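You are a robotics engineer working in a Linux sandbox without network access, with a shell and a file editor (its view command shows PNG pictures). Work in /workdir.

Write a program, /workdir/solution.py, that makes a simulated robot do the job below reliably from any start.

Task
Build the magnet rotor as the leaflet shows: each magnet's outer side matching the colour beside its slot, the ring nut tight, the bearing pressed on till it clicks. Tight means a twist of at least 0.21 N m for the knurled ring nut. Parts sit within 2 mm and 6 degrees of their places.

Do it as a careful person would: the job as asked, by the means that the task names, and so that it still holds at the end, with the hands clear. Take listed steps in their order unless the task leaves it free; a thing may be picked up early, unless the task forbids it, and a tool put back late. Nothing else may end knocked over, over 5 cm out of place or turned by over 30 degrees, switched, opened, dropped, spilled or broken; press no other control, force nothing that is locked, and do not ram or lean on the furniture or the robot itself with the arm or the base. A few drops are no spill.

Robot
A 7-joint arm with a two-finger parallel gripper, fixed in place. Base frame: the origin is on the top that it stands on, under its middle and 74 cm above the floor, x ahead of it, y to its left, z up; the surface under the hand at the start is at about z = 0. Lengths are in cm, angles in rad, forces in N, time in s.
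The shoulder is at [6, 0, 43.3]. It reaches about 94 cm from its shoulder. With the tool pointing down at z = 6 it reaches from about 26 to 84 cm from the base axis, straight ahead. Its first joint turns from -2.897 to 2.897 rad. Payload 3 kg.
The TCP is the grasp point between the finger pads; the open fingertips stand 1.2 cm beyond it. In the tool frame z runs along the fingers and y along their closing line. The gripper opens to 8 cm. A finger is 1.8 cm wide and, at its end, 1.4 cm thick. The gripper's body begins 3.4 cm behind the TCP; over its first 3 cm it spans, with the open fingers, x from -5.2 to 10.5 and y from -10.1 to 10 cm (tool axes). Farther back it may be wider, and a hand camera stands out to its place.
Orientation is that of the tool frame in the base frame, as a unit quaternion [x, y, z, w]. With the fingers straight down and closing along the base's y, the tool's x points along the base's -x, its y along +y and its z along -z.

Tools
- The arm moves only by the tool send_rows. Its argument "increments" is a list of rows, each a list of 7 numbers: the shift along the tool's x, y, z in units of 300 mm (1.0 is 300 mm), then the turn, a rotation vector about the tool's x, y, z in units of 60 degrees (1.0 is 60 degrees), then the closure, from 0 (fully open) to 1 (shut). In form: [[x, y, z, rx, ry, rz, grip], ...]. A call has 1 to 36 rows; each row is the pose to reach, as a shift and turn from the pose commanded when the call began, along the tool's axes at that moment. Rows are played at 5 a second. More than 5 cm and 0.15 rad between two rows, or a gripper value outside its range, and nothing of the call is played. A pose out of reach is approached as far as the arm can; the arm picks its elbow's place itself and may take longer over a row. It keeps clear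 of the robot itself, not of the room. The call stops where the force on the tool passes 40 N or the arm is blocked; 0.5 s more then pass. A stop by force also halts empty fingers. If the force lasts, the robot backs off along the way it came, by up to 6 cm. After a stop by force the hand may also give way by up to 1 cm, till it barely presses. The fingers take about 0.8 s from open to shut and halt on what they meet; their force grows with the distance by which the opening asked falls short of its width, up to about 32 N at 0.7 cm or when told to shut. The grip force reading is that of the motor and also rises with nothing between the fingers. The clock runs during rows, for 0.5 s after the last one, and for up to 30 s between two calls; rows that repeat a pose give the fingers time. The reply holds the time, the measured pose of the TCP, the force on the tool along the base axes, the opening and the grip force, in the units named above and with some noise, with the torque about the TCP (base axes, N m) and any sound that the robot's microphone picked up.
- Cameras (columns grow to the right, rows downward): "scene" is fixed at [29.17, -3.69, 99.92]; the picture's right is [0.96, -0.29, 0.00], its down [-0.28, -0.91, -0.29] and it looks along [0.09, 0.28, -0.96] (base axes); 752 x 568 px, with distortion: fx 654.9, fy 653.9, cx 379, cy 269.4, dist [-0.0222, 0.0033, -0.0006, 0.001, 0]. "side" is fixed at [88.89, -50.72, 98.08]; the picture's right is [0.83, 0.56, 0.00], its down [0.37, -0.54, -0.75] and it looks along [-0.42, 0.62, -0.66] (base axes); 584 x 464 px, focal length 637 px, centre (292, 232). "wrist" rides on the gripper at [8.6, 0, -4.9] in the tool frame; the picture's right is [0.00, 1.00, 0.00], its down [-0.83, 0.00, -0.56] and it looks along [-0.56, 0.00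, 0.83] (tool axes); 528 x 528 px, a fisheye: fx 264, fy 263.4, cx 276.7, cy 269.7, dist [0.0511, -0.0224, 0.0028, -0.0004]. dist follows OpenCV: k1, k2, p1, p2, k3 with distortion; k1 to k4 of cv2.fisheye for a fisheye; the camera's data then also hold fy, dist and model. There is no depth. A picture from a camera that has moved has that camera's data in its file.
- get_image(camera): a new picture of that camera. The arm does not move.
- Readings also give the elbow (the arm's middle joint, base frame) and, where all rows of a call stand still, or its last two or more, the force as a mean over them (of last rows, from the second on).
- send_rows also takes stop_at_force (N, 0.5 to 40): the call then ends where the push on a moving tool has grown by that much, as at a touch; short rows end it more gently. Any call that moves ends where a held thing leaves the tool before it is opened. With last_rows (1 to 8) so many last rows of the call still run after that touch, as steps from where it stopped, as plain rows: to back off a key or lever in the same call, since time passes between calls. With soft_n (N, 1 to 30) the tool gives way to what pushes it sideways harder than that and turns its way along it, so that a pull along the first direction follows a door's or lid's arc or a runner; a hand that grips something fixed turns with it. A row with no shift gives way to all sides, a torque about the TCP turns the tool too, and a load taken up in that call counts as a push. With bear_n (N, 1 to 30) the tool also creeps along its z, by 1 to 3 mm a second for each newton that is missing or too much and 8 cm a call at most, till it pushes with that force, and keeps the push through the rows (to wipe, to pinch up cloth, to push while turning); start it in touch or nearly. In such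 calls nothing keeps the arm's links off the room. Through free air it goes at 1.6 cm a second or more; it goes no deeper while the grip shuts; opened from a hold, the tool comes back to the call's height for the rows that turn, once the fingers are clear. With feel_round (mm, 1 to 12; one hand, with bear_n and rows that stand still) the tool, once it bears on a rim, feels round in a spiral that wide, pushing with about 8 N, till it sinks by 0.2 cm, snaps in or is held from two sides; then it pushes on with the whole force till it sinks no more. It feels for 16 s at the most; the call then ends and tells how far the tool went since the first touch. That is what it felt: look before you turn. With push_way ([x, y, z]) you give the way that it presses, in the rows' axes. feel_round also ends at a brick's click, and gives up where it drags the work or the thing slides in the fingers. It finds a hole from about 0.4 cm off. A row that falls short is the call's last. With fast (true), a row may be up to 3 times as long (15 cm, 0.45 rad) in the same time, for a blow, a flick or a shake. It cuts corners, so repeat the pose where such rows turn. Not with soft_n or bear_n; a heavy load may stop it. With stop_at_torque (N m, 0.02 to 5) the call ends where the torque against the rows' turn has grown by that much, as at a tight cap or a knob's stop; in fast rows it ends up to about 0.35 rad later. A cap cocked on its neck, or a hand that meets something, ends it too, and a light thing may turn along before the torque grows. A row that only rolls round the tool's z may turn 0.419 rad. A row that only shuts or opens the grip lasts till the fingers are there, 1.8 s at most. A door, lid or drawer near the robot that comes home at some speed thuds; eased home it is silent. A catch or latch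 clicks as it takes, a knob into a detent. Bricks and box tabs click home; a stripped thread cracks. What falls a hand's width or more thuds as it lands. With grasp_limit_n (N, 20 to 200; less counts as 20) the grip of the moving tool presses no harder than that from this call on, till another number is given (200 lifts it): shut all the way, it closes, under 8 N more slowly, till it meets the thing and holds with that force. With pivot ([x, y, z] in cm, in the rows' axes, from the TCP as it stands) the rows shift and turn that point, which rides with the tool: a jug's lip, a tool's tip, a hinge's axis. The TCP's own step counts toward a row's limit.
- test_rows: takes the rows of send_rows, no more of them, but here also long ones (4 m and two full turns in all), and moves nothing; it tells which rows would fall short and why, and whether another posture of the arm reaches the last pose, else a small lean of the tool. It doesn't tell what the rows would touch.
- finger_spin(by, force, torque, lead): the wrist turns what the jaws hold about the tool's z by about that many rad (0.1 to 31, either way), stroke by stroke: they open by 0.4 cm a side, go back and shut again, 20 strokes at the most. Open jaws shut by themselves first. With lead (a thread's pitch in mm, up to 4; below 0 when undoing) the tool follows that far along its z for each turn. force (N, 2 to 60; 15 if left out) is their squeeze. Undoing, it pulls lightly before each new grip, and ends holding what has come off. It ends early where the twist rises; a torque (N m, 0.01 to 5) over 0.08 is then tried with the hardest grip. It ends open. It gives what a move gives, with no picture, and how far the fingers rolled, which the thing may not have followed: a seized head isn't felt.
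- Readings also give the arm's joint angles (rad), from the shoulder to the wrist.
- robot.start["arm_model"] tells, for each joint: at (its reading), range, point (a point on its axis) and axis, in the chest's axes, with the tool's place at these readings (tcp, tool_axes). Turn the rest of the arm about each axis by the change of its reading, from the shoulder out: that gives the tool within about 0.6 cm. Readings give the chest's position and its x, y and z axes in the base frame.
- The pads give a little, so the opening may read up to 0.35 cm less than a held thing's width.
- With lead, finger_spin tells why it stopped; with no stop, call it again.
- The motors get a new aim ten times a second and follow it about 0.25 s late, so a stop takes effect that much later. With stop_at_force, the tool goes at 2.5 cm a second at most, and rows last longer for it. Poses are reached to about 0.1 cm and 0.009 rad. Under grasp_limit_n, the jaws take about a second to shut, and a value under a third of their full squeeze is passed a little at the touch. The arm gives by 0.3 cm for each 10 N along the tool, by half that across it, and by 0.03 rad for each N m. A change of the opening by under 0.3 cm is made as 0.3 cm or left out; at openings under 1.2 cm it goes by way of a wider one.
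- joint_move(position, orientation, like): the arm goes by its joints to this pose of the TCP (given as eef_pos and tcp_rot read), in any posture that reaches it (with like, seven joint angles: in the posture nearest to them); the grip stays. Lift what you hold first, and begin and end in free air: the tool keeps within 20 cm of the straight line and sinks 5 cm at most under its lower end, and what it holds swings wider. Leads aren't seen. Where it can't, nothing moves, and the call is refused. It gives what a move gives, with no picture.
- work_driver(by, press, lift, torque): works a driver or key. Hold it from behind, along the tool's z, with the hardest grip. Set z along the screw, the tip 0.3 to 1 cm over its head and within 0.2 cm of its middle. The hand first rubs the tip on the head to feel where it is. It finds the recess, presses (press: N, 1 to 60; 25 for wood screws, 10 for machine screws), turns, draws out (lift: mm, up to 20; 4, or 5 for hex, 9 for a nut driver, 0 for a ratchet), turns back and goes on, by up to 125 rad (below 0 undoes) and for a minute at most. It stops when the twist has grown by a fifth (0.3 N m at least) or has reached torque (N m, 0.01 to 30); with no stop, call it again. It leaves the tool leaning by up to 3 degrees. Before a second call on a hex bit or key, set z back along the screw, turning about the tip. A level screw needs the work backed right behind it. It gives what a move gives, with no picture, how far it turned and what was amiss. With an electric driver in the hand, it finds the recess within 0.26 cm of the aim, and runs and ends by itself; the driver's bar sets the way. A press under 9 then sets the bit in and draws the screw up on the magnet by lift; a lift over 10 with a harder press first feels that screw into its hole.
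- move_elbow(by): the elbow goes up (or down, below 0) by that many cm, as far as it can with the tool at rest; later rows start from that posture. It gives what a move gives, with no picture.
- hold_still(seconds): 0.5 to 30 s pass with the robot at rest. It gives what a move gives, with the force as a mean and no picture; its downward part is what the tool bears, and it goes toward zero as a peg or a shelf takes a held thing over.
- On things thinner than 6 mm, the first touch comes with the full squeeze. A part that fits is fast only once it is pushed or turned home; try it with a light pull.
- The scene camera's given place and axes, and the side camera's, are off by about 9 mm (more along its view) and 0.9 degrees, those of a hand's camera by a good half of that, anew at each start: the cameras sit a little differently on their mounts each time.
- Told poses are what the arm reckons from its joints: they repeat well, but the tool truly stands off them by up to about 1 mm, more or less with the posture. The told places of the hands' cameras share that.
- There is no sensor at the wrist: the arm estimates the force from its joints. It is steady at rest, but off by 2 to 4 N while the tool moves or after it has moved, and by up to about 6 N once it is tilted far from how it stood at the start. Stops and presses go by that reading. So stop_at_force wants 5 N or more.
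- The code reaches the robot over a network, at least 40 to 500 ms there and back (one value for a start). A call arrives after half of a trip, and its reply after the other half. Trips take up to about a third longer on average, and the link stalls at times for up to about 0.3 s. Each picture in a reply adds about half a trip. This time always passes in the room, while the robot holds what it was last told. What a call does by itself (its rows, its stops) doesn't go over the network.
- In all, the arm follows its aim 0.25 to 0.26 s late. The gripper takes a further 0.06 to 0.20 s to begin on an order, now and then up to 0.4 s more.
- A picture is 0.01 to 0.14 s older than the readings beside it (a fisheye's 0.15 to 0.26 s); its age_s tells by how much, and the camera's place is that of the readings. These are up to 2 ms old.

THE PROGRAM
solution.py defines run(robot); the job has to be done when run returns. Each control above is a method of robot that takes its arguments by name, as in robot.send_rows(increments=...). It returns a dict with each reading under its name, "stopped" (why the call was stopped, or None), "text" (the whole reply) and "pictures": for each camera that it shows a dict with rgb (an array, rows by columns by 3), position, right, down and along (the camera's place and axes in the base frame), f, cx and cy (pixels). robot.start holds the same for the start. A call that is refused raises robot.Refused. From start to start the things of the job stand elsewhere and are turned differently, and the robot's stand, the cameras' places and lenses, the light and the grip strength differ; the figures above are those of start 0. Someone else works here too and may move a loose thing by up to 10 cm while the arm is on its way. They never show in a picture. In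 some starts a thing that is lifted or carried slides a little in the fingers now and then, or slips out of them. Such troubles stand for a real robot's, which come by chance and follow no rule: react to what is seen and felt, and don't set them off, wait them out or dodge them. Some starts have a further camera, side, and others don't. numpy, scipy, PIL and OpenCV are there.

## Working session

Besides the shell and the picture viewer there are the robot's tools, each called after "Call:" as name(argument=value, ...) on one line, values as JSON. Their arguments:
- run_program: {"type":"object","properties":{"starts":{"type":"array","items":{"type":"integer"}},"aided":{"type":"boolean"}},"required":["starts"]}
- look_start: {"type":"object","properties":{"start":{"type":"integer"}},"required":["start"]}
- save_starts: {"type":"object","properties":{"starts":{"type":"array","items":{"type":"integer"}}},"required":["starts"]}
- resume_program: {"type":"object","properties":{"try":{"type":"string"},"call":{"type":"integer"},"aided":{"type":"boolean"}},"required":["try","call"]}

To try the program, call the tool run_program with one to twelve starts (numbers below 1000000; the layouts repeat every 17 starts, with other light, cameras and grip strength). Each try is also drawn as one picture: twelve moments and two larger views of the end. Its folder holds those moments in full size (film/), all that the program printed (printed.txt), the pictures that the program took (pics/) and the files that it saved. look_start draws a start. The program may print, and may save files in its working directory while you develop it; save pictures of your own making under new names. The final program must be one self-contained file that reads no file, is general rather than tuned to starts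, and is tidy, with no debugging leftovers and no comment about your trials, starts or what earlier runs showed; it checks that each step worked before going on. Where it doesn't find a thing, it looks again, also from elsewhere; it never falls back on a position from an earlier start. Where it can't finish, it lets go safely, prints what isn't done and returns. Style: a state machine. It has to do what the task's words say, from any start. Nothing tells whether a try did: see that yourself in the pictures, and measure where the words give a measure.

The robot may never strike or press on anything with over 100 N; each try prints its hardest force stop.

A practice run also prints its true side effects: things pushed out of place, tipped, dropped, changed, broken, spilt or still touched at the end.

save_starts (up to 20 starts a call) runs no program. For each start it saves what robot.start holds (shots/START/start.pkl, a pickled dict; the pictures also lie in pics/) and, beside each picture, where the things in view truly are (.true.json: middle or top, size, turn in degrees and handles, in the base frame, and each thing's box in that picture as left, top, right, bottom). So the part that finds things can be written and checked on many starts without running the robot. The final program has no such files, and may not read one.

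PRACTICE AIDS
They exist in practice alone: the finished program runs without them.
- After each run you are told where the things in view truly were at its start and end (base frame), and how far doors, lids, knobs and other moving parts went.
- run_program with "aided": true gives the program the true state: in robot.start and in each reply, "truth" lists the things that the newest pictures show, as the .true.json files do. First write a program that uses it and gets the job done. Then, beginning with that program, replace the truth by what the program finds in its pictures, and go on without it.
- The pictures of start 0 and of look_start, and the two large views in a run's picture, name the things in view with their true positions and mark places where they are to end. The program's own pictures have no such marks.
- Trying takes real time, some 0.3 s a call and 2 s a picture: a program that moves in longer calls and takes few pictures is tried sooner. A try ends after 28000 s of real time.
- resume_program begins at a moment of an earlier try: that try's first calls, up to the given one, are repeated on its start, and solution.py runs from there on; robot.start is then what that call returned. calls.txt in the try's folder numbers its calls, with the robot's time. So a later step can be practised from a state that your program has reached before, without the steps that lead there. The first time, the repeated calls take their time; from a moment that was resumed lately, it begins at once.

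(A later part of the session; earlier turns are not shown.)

```bash
cd /workdir; cat src/e_find.py
```

```text
# ---------------------------------------------------------------- finding things

def colour_layer(views, colour, points, hiding):
    """How much of the colour the views show at a grid of points, and where any of them sees the grid."""
    total, weights = np.zeros(points.shape[:2], np.float32), np.zeros(points.shape[:2], np.float32)
    for view in views:
        coarse = points[1::3, 1::3]
        nearness = (view.camera.p[2] / np.linalg.norm(coarse - view.camera.p, axis=-1) ** 3) * 1e3
        weight = np.float32(nearness * view.shows(coarse, hiding))
        weight = cv2.resize(cv2.erode(weight, None), total.shape, interpolation=cv2.INTER_NEAREST)
        total += weight * view.has_colour(points, colour)
        weights += weight
    return total / (weights + 1e-9), np.float32(weights > 0)


def candidates(kind, views, middle, half, hiding=(), count=3):
    """The places within a square on the table that have a thing's colours, each with a score from 0 to 1."""
    reach = max(np.linalg.norm(points[:, :2], axis=1).max() for _, points in kind.patches)
    step = 0.2 if reach < 4 else 0.3 if reach < 15 else 0.7
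    margin = int(reach / step) + 1
    places = grid(middle * [1, 1, 0], half + margin * step, step)
    layers = [colour_layer(views, colour, places + points[0, 2] * UP, hiding) for colour, points in kind.patches]
    bins, inner = step * (np.arange(-margin, margin + 2) - 0.5), np.s_[margin:-margin, margin:-margin]
    best = best_yaw = 0
    for yaw in np.linspace(0, kind.period, int(kind.period * reach / (2 * step)) + 1, endpoint=False):
        score = 1
        for (_, points), (layer, seen) in zip(kind.patches, layers):
            x, y, _ = upright([0, 0, 0], yaw).apply(points).T
            kernel = np.float32(np.histogram2d(y, x, bins=[bins, bins])[0] / len(points))
            score = score * (cv2.filter2D(layer, -1, kernel) / np.maximum(cv2.filter2D(seen, -1, kernel), 0.6))[inner]
        best, best_yaw = np.maximum(best, score), np.where(score > best, yaw, best_yaw)
    best = cv2.GaussianBlur(best, (3, 3), 0.5)
    peaks = np.argwhere((best == ndimage.maximum_filter(best, int(3 / step))) & (best > 0.08))
    peaks = sorted(map(tuple, peaks), key=lambda peak: -best[peak])[:count]
    return [(float(best[peak]), Thing(kind, upright(places[inner][peak], best_yaw[peak]))) for peak in peaks]


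def sightings(kind, views, middle, half, hiding=()):
    """Things of this kind that both colours and edges speak for, the likeliest first, each with a score."""
    found = []
    for score, thing in candidates(kind, views, middle, half, hiding):
        spread, yaw, z = 0.25, 0.06 * (kind.period > 0), 0.4 * (isinstance(kind, Part) and len(views) > 1)
        if kind is LEAFLET_FOOT:
            thing, spread, yaw = Thing(LEAFLET, thing.pose * LEAFLET_LEAN), 0.6, 0.03
        nearest = sorted(views, key=lambda view: (not view.shows(thing.pose.apply([[0, 0, 1]]))[0],
                                                  np.linalg.norm(view.camera.p - thing.pose.p)))[:4]
        thing, quality = fit(thing, nearest, freedom(spread, spread, z, yaw), hiding)
        found.append((score * quality, thing))
    return sorted(found, key=lambda sighting: -sighting[0])


def confusing(part, things):
    """The things, with those that may show a fallen part's colour as backdrops."""
    plain = (RACK, STAND) if part.fallen.colour.wanted else ()
    return [thing if thing.kind in plain else Backdrop(*thing) for thing in things]


def stray_places(part, views, middle, half, things):
    """Places where the views agree on a blot of a part's colour that no known thing explains, the likeliest first."""
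    colour, size = part.fallen.colour, np.linalg.norm(part.rims[:, :2], axis=1).max()
    outer, found = np.hypot(size, min(part.height / 2, 2)) + 0.8, []
    for z in (0.4, 1.6, 2.8):
        patches = [(colour, ring(0.1, size / 2, z)), (~colour, ring(outer, outer + 0.5, z))]
        blots = candidates(Kind("blot", part.solids, patches=patches), views, middle, half, confusing(part, things))
        found += [(score, blot.pose.p + z * UP) for score, blot in blots]
    places = []
    for score, place in sorted(found, key=lambda candidate: -candidate[0]):
        if score > 0.3 and all(flat_distance(place, other) > 4 for other in places):
            places.append(place)
    return places


class Silhouette:
    """A view's rays round a place: where each ends on what is known, and whether it shows a fallen part's colour."""

    def __init__(self, view, part, place, things):
        self.part, self.eye = part, view.camera.p
        reach, distance = 0.6 * np.linalg.norm(np.ptp(part.rims, axis=0)) + 1.2, np.linalg.norm(place - self.eye)
        across = Pose(place, turn(turn_between(UP, (self.eye - place) / distance)))
        targets = across.apply(grid(np.zeros(3), reach, reach / 16))
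        ladder = self.eye + (targets - self.eye) * (1 + np.linspace(-reach, reach, 40) / distance)[:, None, None, None]
        free = view.shows(ladder, things) & (ladder[..., 2] > 0)
        telling = free[0] & ndimage.binary_erosion(view.shows(ladder[0], confusing(part, things)), border_value=1)
        marked = ndimage.binary_closing(view.has_colour(targets, part.fallen.colour)) & telling
        telling &= ndimage.binary_dilation(marked, iterations=4)
        ends = np.take_along_axis(ladder, np.minimum(free.sum(axis=0), 39)[None, ..., None], axis=0)[0]
        self.ends, self.marked = ends[telling], marked[telling]

    def overlap(self, origins, axes):
        """For poses of the part, given as arrays: on how many rays it and the colour both lie, and either does."""
        eye, ends = ((points - origins[:, None]) @ axes for points in (self.eye, self.ends))
        covered = np.any([solid.blocks(eye, ends) for solid in self.part.solids], axis=0)
        return np.array([(covered & self.marked).sum(axis=1), (covered | self.marked).sum(axis=1)])


def silhouette_pose(part, views, place, things):
    """The pose near a place in which a part best fills its colour in all views, and how well, from 0 to 1."""
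    silhouettes = [Silhouette(view, part, place, things) for view in views]
    chance, middle = np.random.default_rng(0), part.height * 0.4 * UP
    centres, turns = place + chance.normal(0, 0.4, (900, 3)), Rotation.from_quat(chance.normal(size=(900, 4)))
    for spread in 0.45 * 0.75 ** np.arange(10):
        axes = turns.as_matrix()
        origins = centres - axes @ middle
        both, either = sum(silhouette.overlap(origins, axes) for silhouette in silhouettes)
        sunk = -(origins[:, 2] + (axes[:, 2] @ part.rims.T).min(axis=1))
        scores = both / (either + 1) - 0.3 * np.maximum(sunk - 0.05, 0)
        best = np.argsort(-scores)[:30]
        parents, change = np.tile(best, 14), spread * chance.normal(size=(420, 6))
        change[:30] = 0
        centres, turns = centres[parents] + change[:, :3], Rotation.from_rotvec(0.7 * change[:, 3:]) * turns[parents]
    return Pose(origins[best[0]], axes[best[0]]), float(scores[best[0]])


def settled(part):
    """The part, levelled where it is all but level, and on the table or the rack where it is all but on them."""
    if part.kind.reversible and part.pose.R[2, 2] < 0:
        part = part.reversed()
    heights = part.pose.R[2]
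    steepest = np.abs(heights).argmax()
    tilt = turn_between(part.pose.R[:, steepest] * np.sign(heights[steepest]), UP)
    if np.linalg.norm(tilt) < 0.17:
        part = part.turned(tilt)
    drop = min(part.lowest, part.lowest - RACK.height, key=abs)
    return part.at(part.pose.raised(-drop)) if abs(drop) < 0.25 else part


def fallen_part(part, views, place, things):
    """A part that lies anyhow near a place, or None where the views do not bear one out."""
    pose, overlap = silhouette_pose(part, views, place, things)
    if overlap < 0.33:
        return None
    thing = Thing(part, pose)
    spins = np.linspace(0, part.period, 16 if part.period else 1, endpoint=False)
    ends = [thing, thing.reversed()] if part is CORE else [settled(thing)]
    guesses = sorted((end.turned(spin * end.pose.R[:, 2]) for end in ends for spin in spins),
                     key=lambda guess: -likeness(guess, views, things, unseen=0.3))
    fits = []
    for guess in guesses[:3]:
        turns = [pivot(guess, guess.centre, 0.08 * axis) for axis in guess.pose.R.T]
        fits.append(fit(guess, views, np.vstack([freedom(0.1, 0.1, 0.1), *turns]), things))
    thing, quality = max(fits, key=lambda fitted: fitted[1])
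    return settled(thing) if quality > 0.3 else None
```

```bash
cd /workdir; cat src/f_bench.py src/g_scout.py
```

```text
# ---------------------------------------------------------------- the bench and the ways over it

KEY_SEARCH = -3.6  # how far the shaft may have to be turned until its flats find the pocket

# How a part is taken: load is the part in the tool frame, width is its width between the fingers and gap their opening
# before. rest is None for a part that goes to its seat, and else the part, tilted as it is to be set down.
Plan = namedtuple("Plan", "cost part load width gap route rest")


class Bench:
    """Where everything is, as last seen."""

    def __init__(self):
        self.fixed = {PLATFORM.kind: PLATFORM}
        self.loose = []  # the parts that wait for their turn
        self.rotor = []  # the parts that are mounted, in their order
        self.slots = []  # the numbers of the core's slots that are still empty
        self.bare = []  # places with nothing but table round them

    def things(self, *but):
        return [thing for thing in [*self.fixed.values(), *self.loose, *self.rotor]
                if not any(thing is other for other in but)]

    def obstacles(self, *but):
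        return surface_of(self.things(*but))

    def replace(self, old, new=None):
        for parts in (self.loose, self.rotor):
            parts[:] = [new if part is old else part for part in parts if new or part is not old]
        if old.kind in self.fixed:
            self.fixed[old.kind] = new

    def base_of(self, kind):
        """The thing that a part goes into or onto."""
        return self.fixed[FIXTURE] if kind is SHAFT else self.rotor[1 if kind is MAGNET else 0]

    def seats(self, kind):
        """The poses in which a part may end."""
        base = self.base_of(kind).pose
        if kind is MAGNET:  # the even slots have red beside them, and a magnet's red side is its +x
            slot = self.slots[0]
            return [upright(base.p, base.yaw + slot * TAU / 6) * upright([SLOT_RADIUS, 0, 0], slot * np.pi)]
        place = base.p if kind is SHAFT else base.apply(SHAFT.height * UP)
        count = 6 if kind is CORE else 12
        return [upright(place, self.fixed[FIXTURE].pose.yaw + k * TAU / count).at_height(kind.seat)
                for k in range(count)]

    def seated(self, part):
        """The part on that seat for which it has to turn least."""
        return part.at(min(self.seats(part.kind), key=lambda seat: abs(wrap(seat.yaw - part.pose.yaw))))

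    def free_spots(self, kind):
        """Places to set a part down: on the table, and for a magnet also between the pockets of the rack."""
        obstacles, spots = self.obstacles(), []
        scored = [(min(np.linalg.norm(obstacles[:, :2] - spot[:2], axis=1).min(), 12)
                   - 0.3 * abs(np.linalg.norm(spot) - 54), spot) for spot in self.bare]
        for _, spot in sorted(scored, key=lambda option: -option[0]):
            if len(spots) < 3 and all(flat_distance(spot, other) > 10 for other in spots):
                spots.append(spot)
        ledges = self.fixed[RACK].pose.apply(lattice([-6.4, -3.2, 0, 3.2, 6.4], 0, RACK.height))
        return spots + list(ledges) * (kind is MAGNET)


class Planner:
    """Chooses grips and ways that the arm can reach and that keep the hand clear of everything."""

    LEANS = (0.0, 0.2, -0.2, 0.35, -0.35, 0.5, -0.5, -0.65, -0.8)
    LEAN_RANGE = (-1.15, 0.75)
    HOVER = 4.0

    def __init__(self, arm, bench):
        self.arm, self.bench = arm, bench
        self.chance, self.whim = np.random.default_rng(0), 0.0  # with a whim above 0, a retry goes another way

    def cheapest(self, ways, gap, obstacles, leeway, load=None):
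        """Of several lists of poses, the route through the one that suits the arm best; None if none does.

        A way costs more as the hand has less room than the leeway, and as the camera turns away from the robot.
        """
        options, best = [], None
        for way in ways:
            room = self.arm.room(along(way, 3.0), gap, obstacles)
            swivel = wrap(way[0].yaw - bearing_of(self.arm.kinematics.shoulder - way[0].p))
            if room > 0.08:
                cost = 1.5 * max(0.0, 1 - room / leeway) ** 2 + 0.05 * abs(swivel)
                options.append((cost + self.whim * self.chance.random(), way))
        for cost, way in sorted(options, key=lambda option: option[0]):
            if best and cost >= best.cost:
                break
            route = self.arm.route(way, gap, obstacles, load)
            if route and (best is None or cost + route.cost < best.cost):
                best = route._replace(cost=cost + route.cost)
        return best

    def view(self, place, height, swivel=0.0, aside=0.0):
        """The route to a pose that looks down on a place; swivel turns the camera away from the robot's side."""
        shoulder, obstacles = self.arm.kinematics.shoulder * [1, 1, 0], self.bench.obstacles()
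        outward = bearing_of(place - shoulder)
        yaw = outward + np.pi + swivel
        over = shoulder + np.clip(flat_distance(place, shoulder), 30, 66) * heading(outward)
        for z in np.arange(height, max(height, LOW) + 1, 2.5):
            pose = tool_pose(over + aside * heading(yaw) + z * UP, yaw)
            if self.arm.room(along([pose.at_height(max(z, LOW)), pose]), 8.0, obstacles) > 2.5:
                return self.arm.route([pose], 8.0, obstacles)
        return None

    def grips(self, part, lean):
        """The tool's poses round a standing part at this lean, where the table leaves room for the hand."""
        place = part.pose.p + max(part.kind.grip, tip_drop(lean) + 0.15) * UP
        count = 2 if part.kind is MAGNET else 24
        poses = [tool_pose(place, part.pose.yaw + k * TAU / count, lean) for k in range(count)]
        return [pose for pose in poses if pose.apply(HAND_CORNERS)[:, 2].min() > 0.8]

    def pick(self, parts, seats):
        """The best way to take one of these standing parts so that it can be put on one of the seats."""
        best = None
        for lean, part in product(self.LEANS, parts):
            if best and 1.2 * abs(lean) >= best.cost:
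                break
            gap, obstacles = min(8.0, part.kind.width + 1.4), self.bench.obstacles(part)
            ways = [[grip.raised(self.HOVER), grip] for grip in self.grips(part, lean)]
            for group in ([way] for way in ways) if part.kind is MAGNET else [ways]:
                route = self.cheapest(group, gap, obstacles, 1.0 if part.kind is MAGNET else 1.8)
                load = route and part.at(route.way[-1].inverse() * part.pose)
                onward = route and self.place(load, seats, part)
                cost = 1.2 * abs(lean) + route.cost + 0.5 * onward.cost if onward else np.inf
                if cost < (best.cost if best else np.inf):
                    best = Plan(cost, part, load, part.kind.width, gap, route, None)
        return best

    def descent(self, load, seat, obstacles):
        """The tool's poses with a held part over its seat, and as far down as the hand has room."""
        kind = load.kind
        hover, low = (seat.at_height(z) * load.pose.inverse() for z in (kind.entry + 1.5, kind.rest))
        while self.arm.room([low], kind.width + 0.8, obstacles) < 0.2 and low.p[2] < hover.p[2] - 2.7:
            low = low.raised(0.15)
        turns = np.linspace(0, KEY_SEARCH, 5)[1:] if kind is SHAFT else []
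        return [hover, low, *(low.turned(angle * UP, seat.p) for angle in turns)]

    def place(self, load, seats, *but):
        """The route that brings a held part down to one of its seats."""
        obstacles = self.bench.obstacles(*but)
        ways = [self.descent(load, seat, obstacles) for seat in seats]
        return self.cheapest(ways, load.kind.width + 0.8, obstacles, 0.3, load)

    def over(self, part, place, gap, yaws):
        """The route that brings the upright tool down to a place at a mounted part."""
        ways = [[tool_pose(place + height * UP, yaw) for height in (3.0, 0.5)] for yaw in yaws]
        return self.cheapest(ways, gap, self.bench.obstacles(part), 0.3)

    @staticmethod
    def release(load, rest, spot):
        """The tool's pose that has a held part on a spot, turned like rest; None where the hand would be too low."""
        pose = rest.pose.moved(spot - [*rest.centre[:2], rest.lowest]) * load.pose.inverse()
        tips = pose.p[2] - tip_drop(np.arccos(-pose.R[2, 2].clip(-1, 1)))
        return pose if pose.apply(HAND_CORNERS)[:, 2].min() > 0.3 and tips > spot[2] + 0.05 else None

    def put(self, load, width, rest, *but):
        """The route that sets a held part down on a free spot, tilted like rest."""
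        poses = [self.release(load, rest.turned(k * TAU / 12 * UP), spot)
                 for spot, k in product(self.bench.free_spots(load.kind), range(12))]
        ways = [[pose.raised(self.HOVER), pose] for pose in poses if pose]
        return self.cheapest(ways, width + 0.8, self.bench.obstacles(*but), 2.0, load)

    @staticmethod
    def holds(part):
        """The level lines to close along on a part that lies anyhow, with its width there and its pose when gripped."""
        axes, width = part.pose.R.T, part.kind.fallen.width
        if part.kind is MAGNET:
            lines = zip(axes, (0.5, width, 3.0))
        else:
            angles = np.arange(6) * TAU / 12 if abs(axes[2, 2]) > 0.99 else [bearing_of(axes[2]) + TAU / 4]
            lines = [(heading(angle), width) for angle in angles]
        for (axis, width), side in product(lines, (-1, 1)):
            level = heading(bearing_of(axis))
            if axis @ level > 0.8:
                yield side * level, width, part.turned(turn_between(axis, level))

    def bite(self, part, across, lean, rest):
        """The tool's pose at this lean that best has a part between its pads, and how well, from 0 to 1."""
        body, yaw = part.pose.apply(part.kind.fallen.body), bearing_of(across) - TAU / 4
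        lowest = tool_pose(body.mean(axis=0), yaw, lean).at_height(part.lowest + tip_drop(lean))
        places = upright(lowest.p, yaw).apply(lattice(np.arange(-1.5, 1.6, 0.25), 0, np.arange(0.1, 4.2, 0.2)))
        places = places[places[:, 2] + (HAND_CORNERS @ lowest.R[2]).min() > 0.3]
        depths = -PADS.distance(((body - places[:, None]) @ lowest.R).reshape(-1, 3))
        covers = np.clip(depths / 0.3, 0, 1).reshape(-1, len(body)).mean(axis=1)
        others = [thing for thing in self.bench.things() if thing.kind is not part.kind]
        for k in np.argsort(-covers)[:np.count_nonzero(covers > 0.015)]:
            grip = Pose(places[k], lowest.R)
            tips = grip.apply(lattice([-0.9, 0.9], np.linspace(-2, 2, 5), FINGERTIP))
            if (self.release(part.at(grip.inverse() * part.pose), rest, RACK.height * UP * (part.kind is MAGNET))
                    and min(thing.clearance(tips) for thing in others) > 0.08):
                return grip, covers[k]
        return None, 0.0

    def rightings(self, part, tilt):
        """Grips from which a part can be turned to this tilt, or kept as it lies for None; each with a cost."""
        for across, width, gripped in self.holds(part):
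            axis = gripped.pose.R[:, 2]
            slant = np.arctan2(np.cross(UP, axis) @ across, axis[2])
            if tilt is None:
                angles = [0.0]
            elif abs(axis @ across) < 0.5 and abs(slant) > tilt + 0.1:
                ends = (0, np.pi) if part.kind.reversible else (0,)
                angles = {round(wrap(end + side * tilt - slant), 3) for end in ends for side in (-1, 1)}
            else:
                continue
            for angle in angles:
                low, high = np.subtract(self.LEAN_RANGE, [min(angle, 0), max(angle, 0)])
                rest = gripped.turned(angle * across)
                for lean in np.linspace(low, high, 11) if low < high else []:
                    grip, cover = self.bite(gripped, across, lean, rest)
                    if grip:
                        cost = 0.5 * (lean ** 2 + (lean + angle) ** 2) - 0.3 * np.log(cover)
                        cost += self.whim * self.chance.random()
                        yield cost, grip, gripped.at(grip.inverse() * gripped.pose), width, rest

    def rescues(self, part, tilt):
        """The plans that set a part down at this tilt, the easiest grips first."""
        obstacles = self.bench.obstacles()
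        for cost, grip, load, width, rest in sorted(self.rightings(part, tilt), key=lambda option: option[0]):
            for gap in np.minimum(8.0, width + np.array([1.4, 0.7])):
                route = self.cheapest([[grip.raised(self.HOVER), grip]], gap, obstacles, 1.0)
                if route:
                    onward = self.put(load, width, rest, part)
                    if onward:
                        yield Plan(cost + route.cost + 0.5 * onward.cost, part, load, width, gap, route, rest)
                    break

    def rescue(self, part):
        """The best way to take a part that can't be mounted as it lies, and to set it down better; or None."""
        for tilt in [*part.kind.fallen.tilts, None]:
            plans = list(islice(self.rescues(part, tilt), 5))
            if plans:
                return min(plans, key=lambda plan: plan.cost)
        return None


class Scout:
    """Takes the pictures and keeps the bench up to date."""

    def __init__(self, robot, arm, bench, planner):
        self.robot, self.arm, self.bench, self.planner = robot, arm, bench, planner
        self.mount = None  # how the hand's camera sits against its told pose

    def look(self):
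        time.sleep(0.3)  # a picture is a little older than its readings
        picture = self.robot.get_image(camera="wrist")["pictures"]["wrist"]
        return View(picture, hand(self.arm.pose, self.arm.gap, []), self.mount)

    def tour(self, stations):
        """Views from those stations that the arm can get to; a station is what Planner.view takes."""
        arm, views = self.arm, []
        for station in stations:
            route = self.planner.view(*station)
            try:
                if route:
                    arm.travel(route, self.bench.obstacles(), 8.0)
                    arm.reach(route.way[-1])
                    views.append(self.look())
            except Trouble as trouble:
                print(f"A view is left out: {trouble}")
        return views

    def find(self, kind, views, middle, half, least=0.3):
        """The likeliest thing of this kind round a place, or None."""
        found = sightings(kind, views, middle, half, self.bench.things())
        if not found or found[0][0] < least:
            return None
        thing = found[0][1]
        return thing.at(thing.pose.at_height(0)) if thing.pose.p[2] < 0.3 else thing

    def find_fixture(self):
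        """Roughly where the fixture is: from the first pictures, or else from others."""
        views = [View(picture, hand(self.arm.pose, self.arm.gap, []) if name == "wrist" else None)
                 for name, picture in self.robot.start["pictures"].items()]
        for side in (0.0, 0.8, -0.8, 1.5, -1.5, None):
            found = [candidate for view in views
                     for candidate in candidates(FIXTURE, [view], np.array([45.0, 0, 0]), 70, [PLATFORM], 1)]
            score, fixture = max(found, key=lambda candidate: candidate[0], default=(0, None))
            if score > 0.1:
                return fixture
            if side is not None:
                views = self.tour([(50 * heading(side), HIGH)])
                views.append(View(self.robot.get_image(camera="scene")["pictures"]["scene"]))
        raise Trouble("the fixture is not to be seen")

    def calibrate(self, views, rough):
        """Finds how the camera sits on the hand, and with that the fixture's true pose."""
        found = [(score, view, fixture) for view in views
                 for score, fixture in sightings(FIXTURE, [view], rough.pose.p, 5, [PLATFORM])[:1]]
        if len(found) < 3:
            raise Trouble("the fixture does not show from near by")
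        best = max(found, key=lambda sighting: sighting[0])[2]
        fits = [(view, *fit(best.at(upright(fixture.pose.p, best.pose.yaw)), [view], freedom(0.25, 0.25, yaw=0.03)))
                for _, view, fixture in found]
        good = [(view, fixture) for view, fixture, quality in fits if quality > 0.3]
        mount, fixture, quality = fit_mount(best, good) if len(good) >= 3 else (None, None, 0)
        if quality < 0.3:
            raise Trouble("the views of the fixture do not agree")
        self.mount = mount
        for view in views:
            view.camera = view.told * mount
        return fixture

    def survey(self):
        """Maps the bench: first from above the leaflet, then from lower down."""
        bench, arm = self.bench, self.arm
        bench.fixed, bench.loose, arm.travel_height = {PLATFORM.kind: PLATFORM}, [], HIGH
        rough = self.find_fixture()
        middle = rough.pose.p
        outward = 18 * heading(bearing_of(middle - arm.kinematics.shoulder))
        high = self.tour([(middle - outward, HIGH), *((middle, HIGH, swivel) for swivel in (-1.4, 0, 1.4)),
                          (middle + outward, HIGH)])
        leaflet = self.find(LEAFLET_FOOT, high, middle, 45, 0.12)
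        if not leaflet:
            high += self.tour([(middle + 22 * heading(k * TAU / 4), HIGH, 0.7) for k in range(4)])
            leaflet = self.find(LEAFLET_FOOT, high, middle, 45, 0.12)
        if leaflet:
            bench.fixed[LEAFLET] = leaflet
        arm.travel_height = LOW
        views = high + self.tour([(middle, LOW, *side) for side in ((2.1, 4), (0.7, -6), (-0.7, 4), (-2.1, -6))])
        bench.fixed[FIXTURE] = self.calibrate(views, rough)
        if leaflet:
            bench.fixed[LEAFLET] = fit(leaflet, high, freedom(0.4, 0.4, yaw=0.02), bench.things(leaflet))[0]
        self.find_rack(views)
        for kind in (CORE, PLATE, STAND, SHAFT, BEARING, NUT):
            thing = self.find(kind, views, middle, 46)
            if thing and kind is STAND:
                bench.fixed[STAND] = thing
            elif thing:
                bench.loose.append(thing)
        points = grid(middle, 30, 0.5)
        bare = ndimage.minimum_filter(colour_layer(views, TABLE, points, [PLATFORM])[0] > 0.4, 17, mode="constant")
        bench.bare = points[::5, ::5][bare[::5, ::5]]

    def find_rack(self, views):
        """Notes the rack and its magnets; of the fixture's like sides, its x is the one along the rack."""
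        bench, fixture = self.bench, self.bench.fixed[FIXTURE]
        rack = self.find(RACK, views, fixture.pose.p, 46)
        if not rack:
            raise Trouble("the rack is not to be seen")
        yaw = rack.pose.yaw + wrap(fixture.pose.yaw - rack.pose.yaw, FIXTURE.period)
        bench.fixed.update({RACK: rack, FIXTURE: fixture.at(upright(fixture.pose.p, yaw))})
        bench.loose += self.racked_magnets(views)

    def racked_magnets(self, views):
        """The magnets that stand in the rack, each the way round that its colours tell."""
        pockets = [Thing(MAGNET, self.bench.fixed[RACK].pose * pocket) for pocket in RACK_POCKETS]
        magnets = []
        for magnet in pockets:
            others = [thing for thing in self.bench.things() + pockets if thing is not magnet]
            ways = [magnet, magnet.at(magnet.pose.turned(np.pi * UP))]
            scores = [likeness(way, views, others) for way in ways]
            if max(scores) > 0.15:
                magnets.append(ways[np.argmax(scores)])
        return magnets

    def refit(self, thing, views, twists, others):
        """A thing as the views have it, near where it was, and how well; None if the last view does not bear it out."""
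        seen, quality = fit(thing, views, twists, others)
        if quality > 0.25 and likeness(seen, views[-1:], others, unseen=1.0 - thing.stands) > 0.25:
            return seen, quality
        return None, 0.0

    def follow(self, part, views):
        """Brings a loose part up to date; gives it, or None where it is not seen."""
        yaw = 0.04 * (part.kind.period > 0 or not part.stands)
        seen, _ = self.refit(part, views, freedom(0.25, 0.25, yaw=yaw), self.bench.things(part))
        self.bench.replace(part, seen or part)
        return seen

    def follow_base(self, kind, views):
        """Brings up to date what a part goes onto: the core may have turned, and the shaft may lean in its pocket."""
        base = self.bench.base_of(kind)
        others, top = self.bench.things(base) + self.arm.held(), base.pose.apply([[0, 0, base.kind.height]])
        if base.kind is not SHAFT:
            seen, quality = fit(base, views, freedom(0.1, 0.1, yaw=0.04), others)
        elif views[-1].shows(top, others)[0]:
            seen, quality = fit(base, views, np.eye(6)[3:5] * 0.008, others)
        else:
            return
        if quality > 0.3:
            self.bench.replace(base, seen)

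    def follow_load(self, view):
        """Tells whether the held part shows, and notes how far it has slid down or swung between the pads."""
        arm = self.arm
        part, = arm.held()
        across, others = arm.pose.R[:, 1], self.bench.things()
        slide = np.vstack([freedom(z=0.15), np.r_[0.1 * across, 0, 0, 0], freedom(yaw=0.03 * (part.kind is CORE))])
        swing = np.vstack([pivot(part, arm.pose.p, 0.08 * across), slide])
        slid, slid_quality = self.refit(part, [view], slide, others)
        swung, swung_quality = self.refit(part, [view], swing, others)
        seen = swung if swung_quality > slid_quality + 0.08 else slid
        if seen:
            arm.load = seen.at(arm.pose.inverse() * seen.pose)
        return seen is not None

    def height_on_rotor(self, part, views):
        """How high the foot of a mounted part is; None where the views do not show the part."""
        kind, others = part.kind, self.bench.things(part)
        if kind is MAGNET:  # its top lies a little under the core's, and shows all the same
            part = part.at(self.bench.seats(MAGNET)[0])
            others = [other.at(other.pose.raised(-0.15)) if other.kind is CORE else other for other in others]
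        trials = [part.at(part.pose.at_height(z)) for z in np.arange(kind.seat, kind.entry, 0.15)]
        scores = [likeness(trial, views, others) - 0.2 * min(trial.pose.p[2] - kind.seat, 0.6) for trial in trials]
        seen = trials[np.argmax(scores)]
        if max(scores) < 0.3:
            return None
        if kind is not MAGNET:
            seen, _ = self.refit(seen, views, freedom(0.1, 0.1, 0.2, 0.04 * (kind is CORE)), others)
        if seen:
            self.bench.replace(self.bench.rotor[-1], seen.at(seen.pose.at_height(kind.seat)))
        return seen and seen.pose.p[2]

    def slot_is_empty(self, views):
        """Tells whether the mouth of the slot that is next looks black."""
        mouth = self.bench.seats(MAGNET)[0].apply(lattice([-0.1, 0, 0.1], np.linspace(-0.6, 0.6, 7), 3))
        hiding = self.bench.rotor[:1]
        black = np.concatenate([(view.has_colour(mouth, BLACK) & view.has_colour(mouth, ~BLUE)
                                 & view.has_colour(mouth, ~RED))[view.shows(mouth, hiding)] for view in views])
        return black.sum() >= 0.6 * len(black)

    def identify(self, kind, place):
        """Looks at a place from close by and from four sides; gives the part that stands or lies there, or None."""
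        views = self.tour([(place, 12.0, swivel) for swivel in (2.1, 0.7, -0.7, -2.1)])
        if len(views) < 2:
            return None
        standing = kind is not MAGNET and self.find(kind, views, place, 3, 0.42)
        things = self.bench.things()
        lying = (fallen_part(kind, views, blot, things) for blot in stray_places(kind, views, place, 3, things))
        return standing or next((part for part in lying if part), None)

    def search(self, kind, place):
        """Looks for a loose part: round the place where it was last, then farther and farther round the fixture."""
        bench, views, tried = self.bench, [], []
        middle = bench.fixed[FIXTURE].pose.p
        near = [(place, LOW + 3, swivel, -3) for swivel in (-2.1, 0, 2.1)]
        inner = [(middle + 20 * heading(k * TAU / 5), LOW + 8, (-1) ** k) for k in range(5)]
        outer = [(middle + 45 * heading(k * TAU / 8), LOW + 8, 2 * (-1) ** k) for k in range(8)]
        for stations, centre, half in ((near, place, 20), (inner, middle, 42), (outer, middle, 70)):
            views += self.tour(stations)
            standing = views and kind is not MAGNET and self.find(kind, views, centre, half)
            places = stray_places(kind, views, centre, half, bench.things())[:3] if views else []
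            for spot in [standing.centre, *places] if standing else places:
                if all(flat_distance(spot, other) > 3 for other in tried):
                    tried.append(spot)
                    part = self.identify(kind, spot)
                    if part:
                        return bench.loose.append(part)
        raise Trouble(f"the {kind.name} is not to be found")
```

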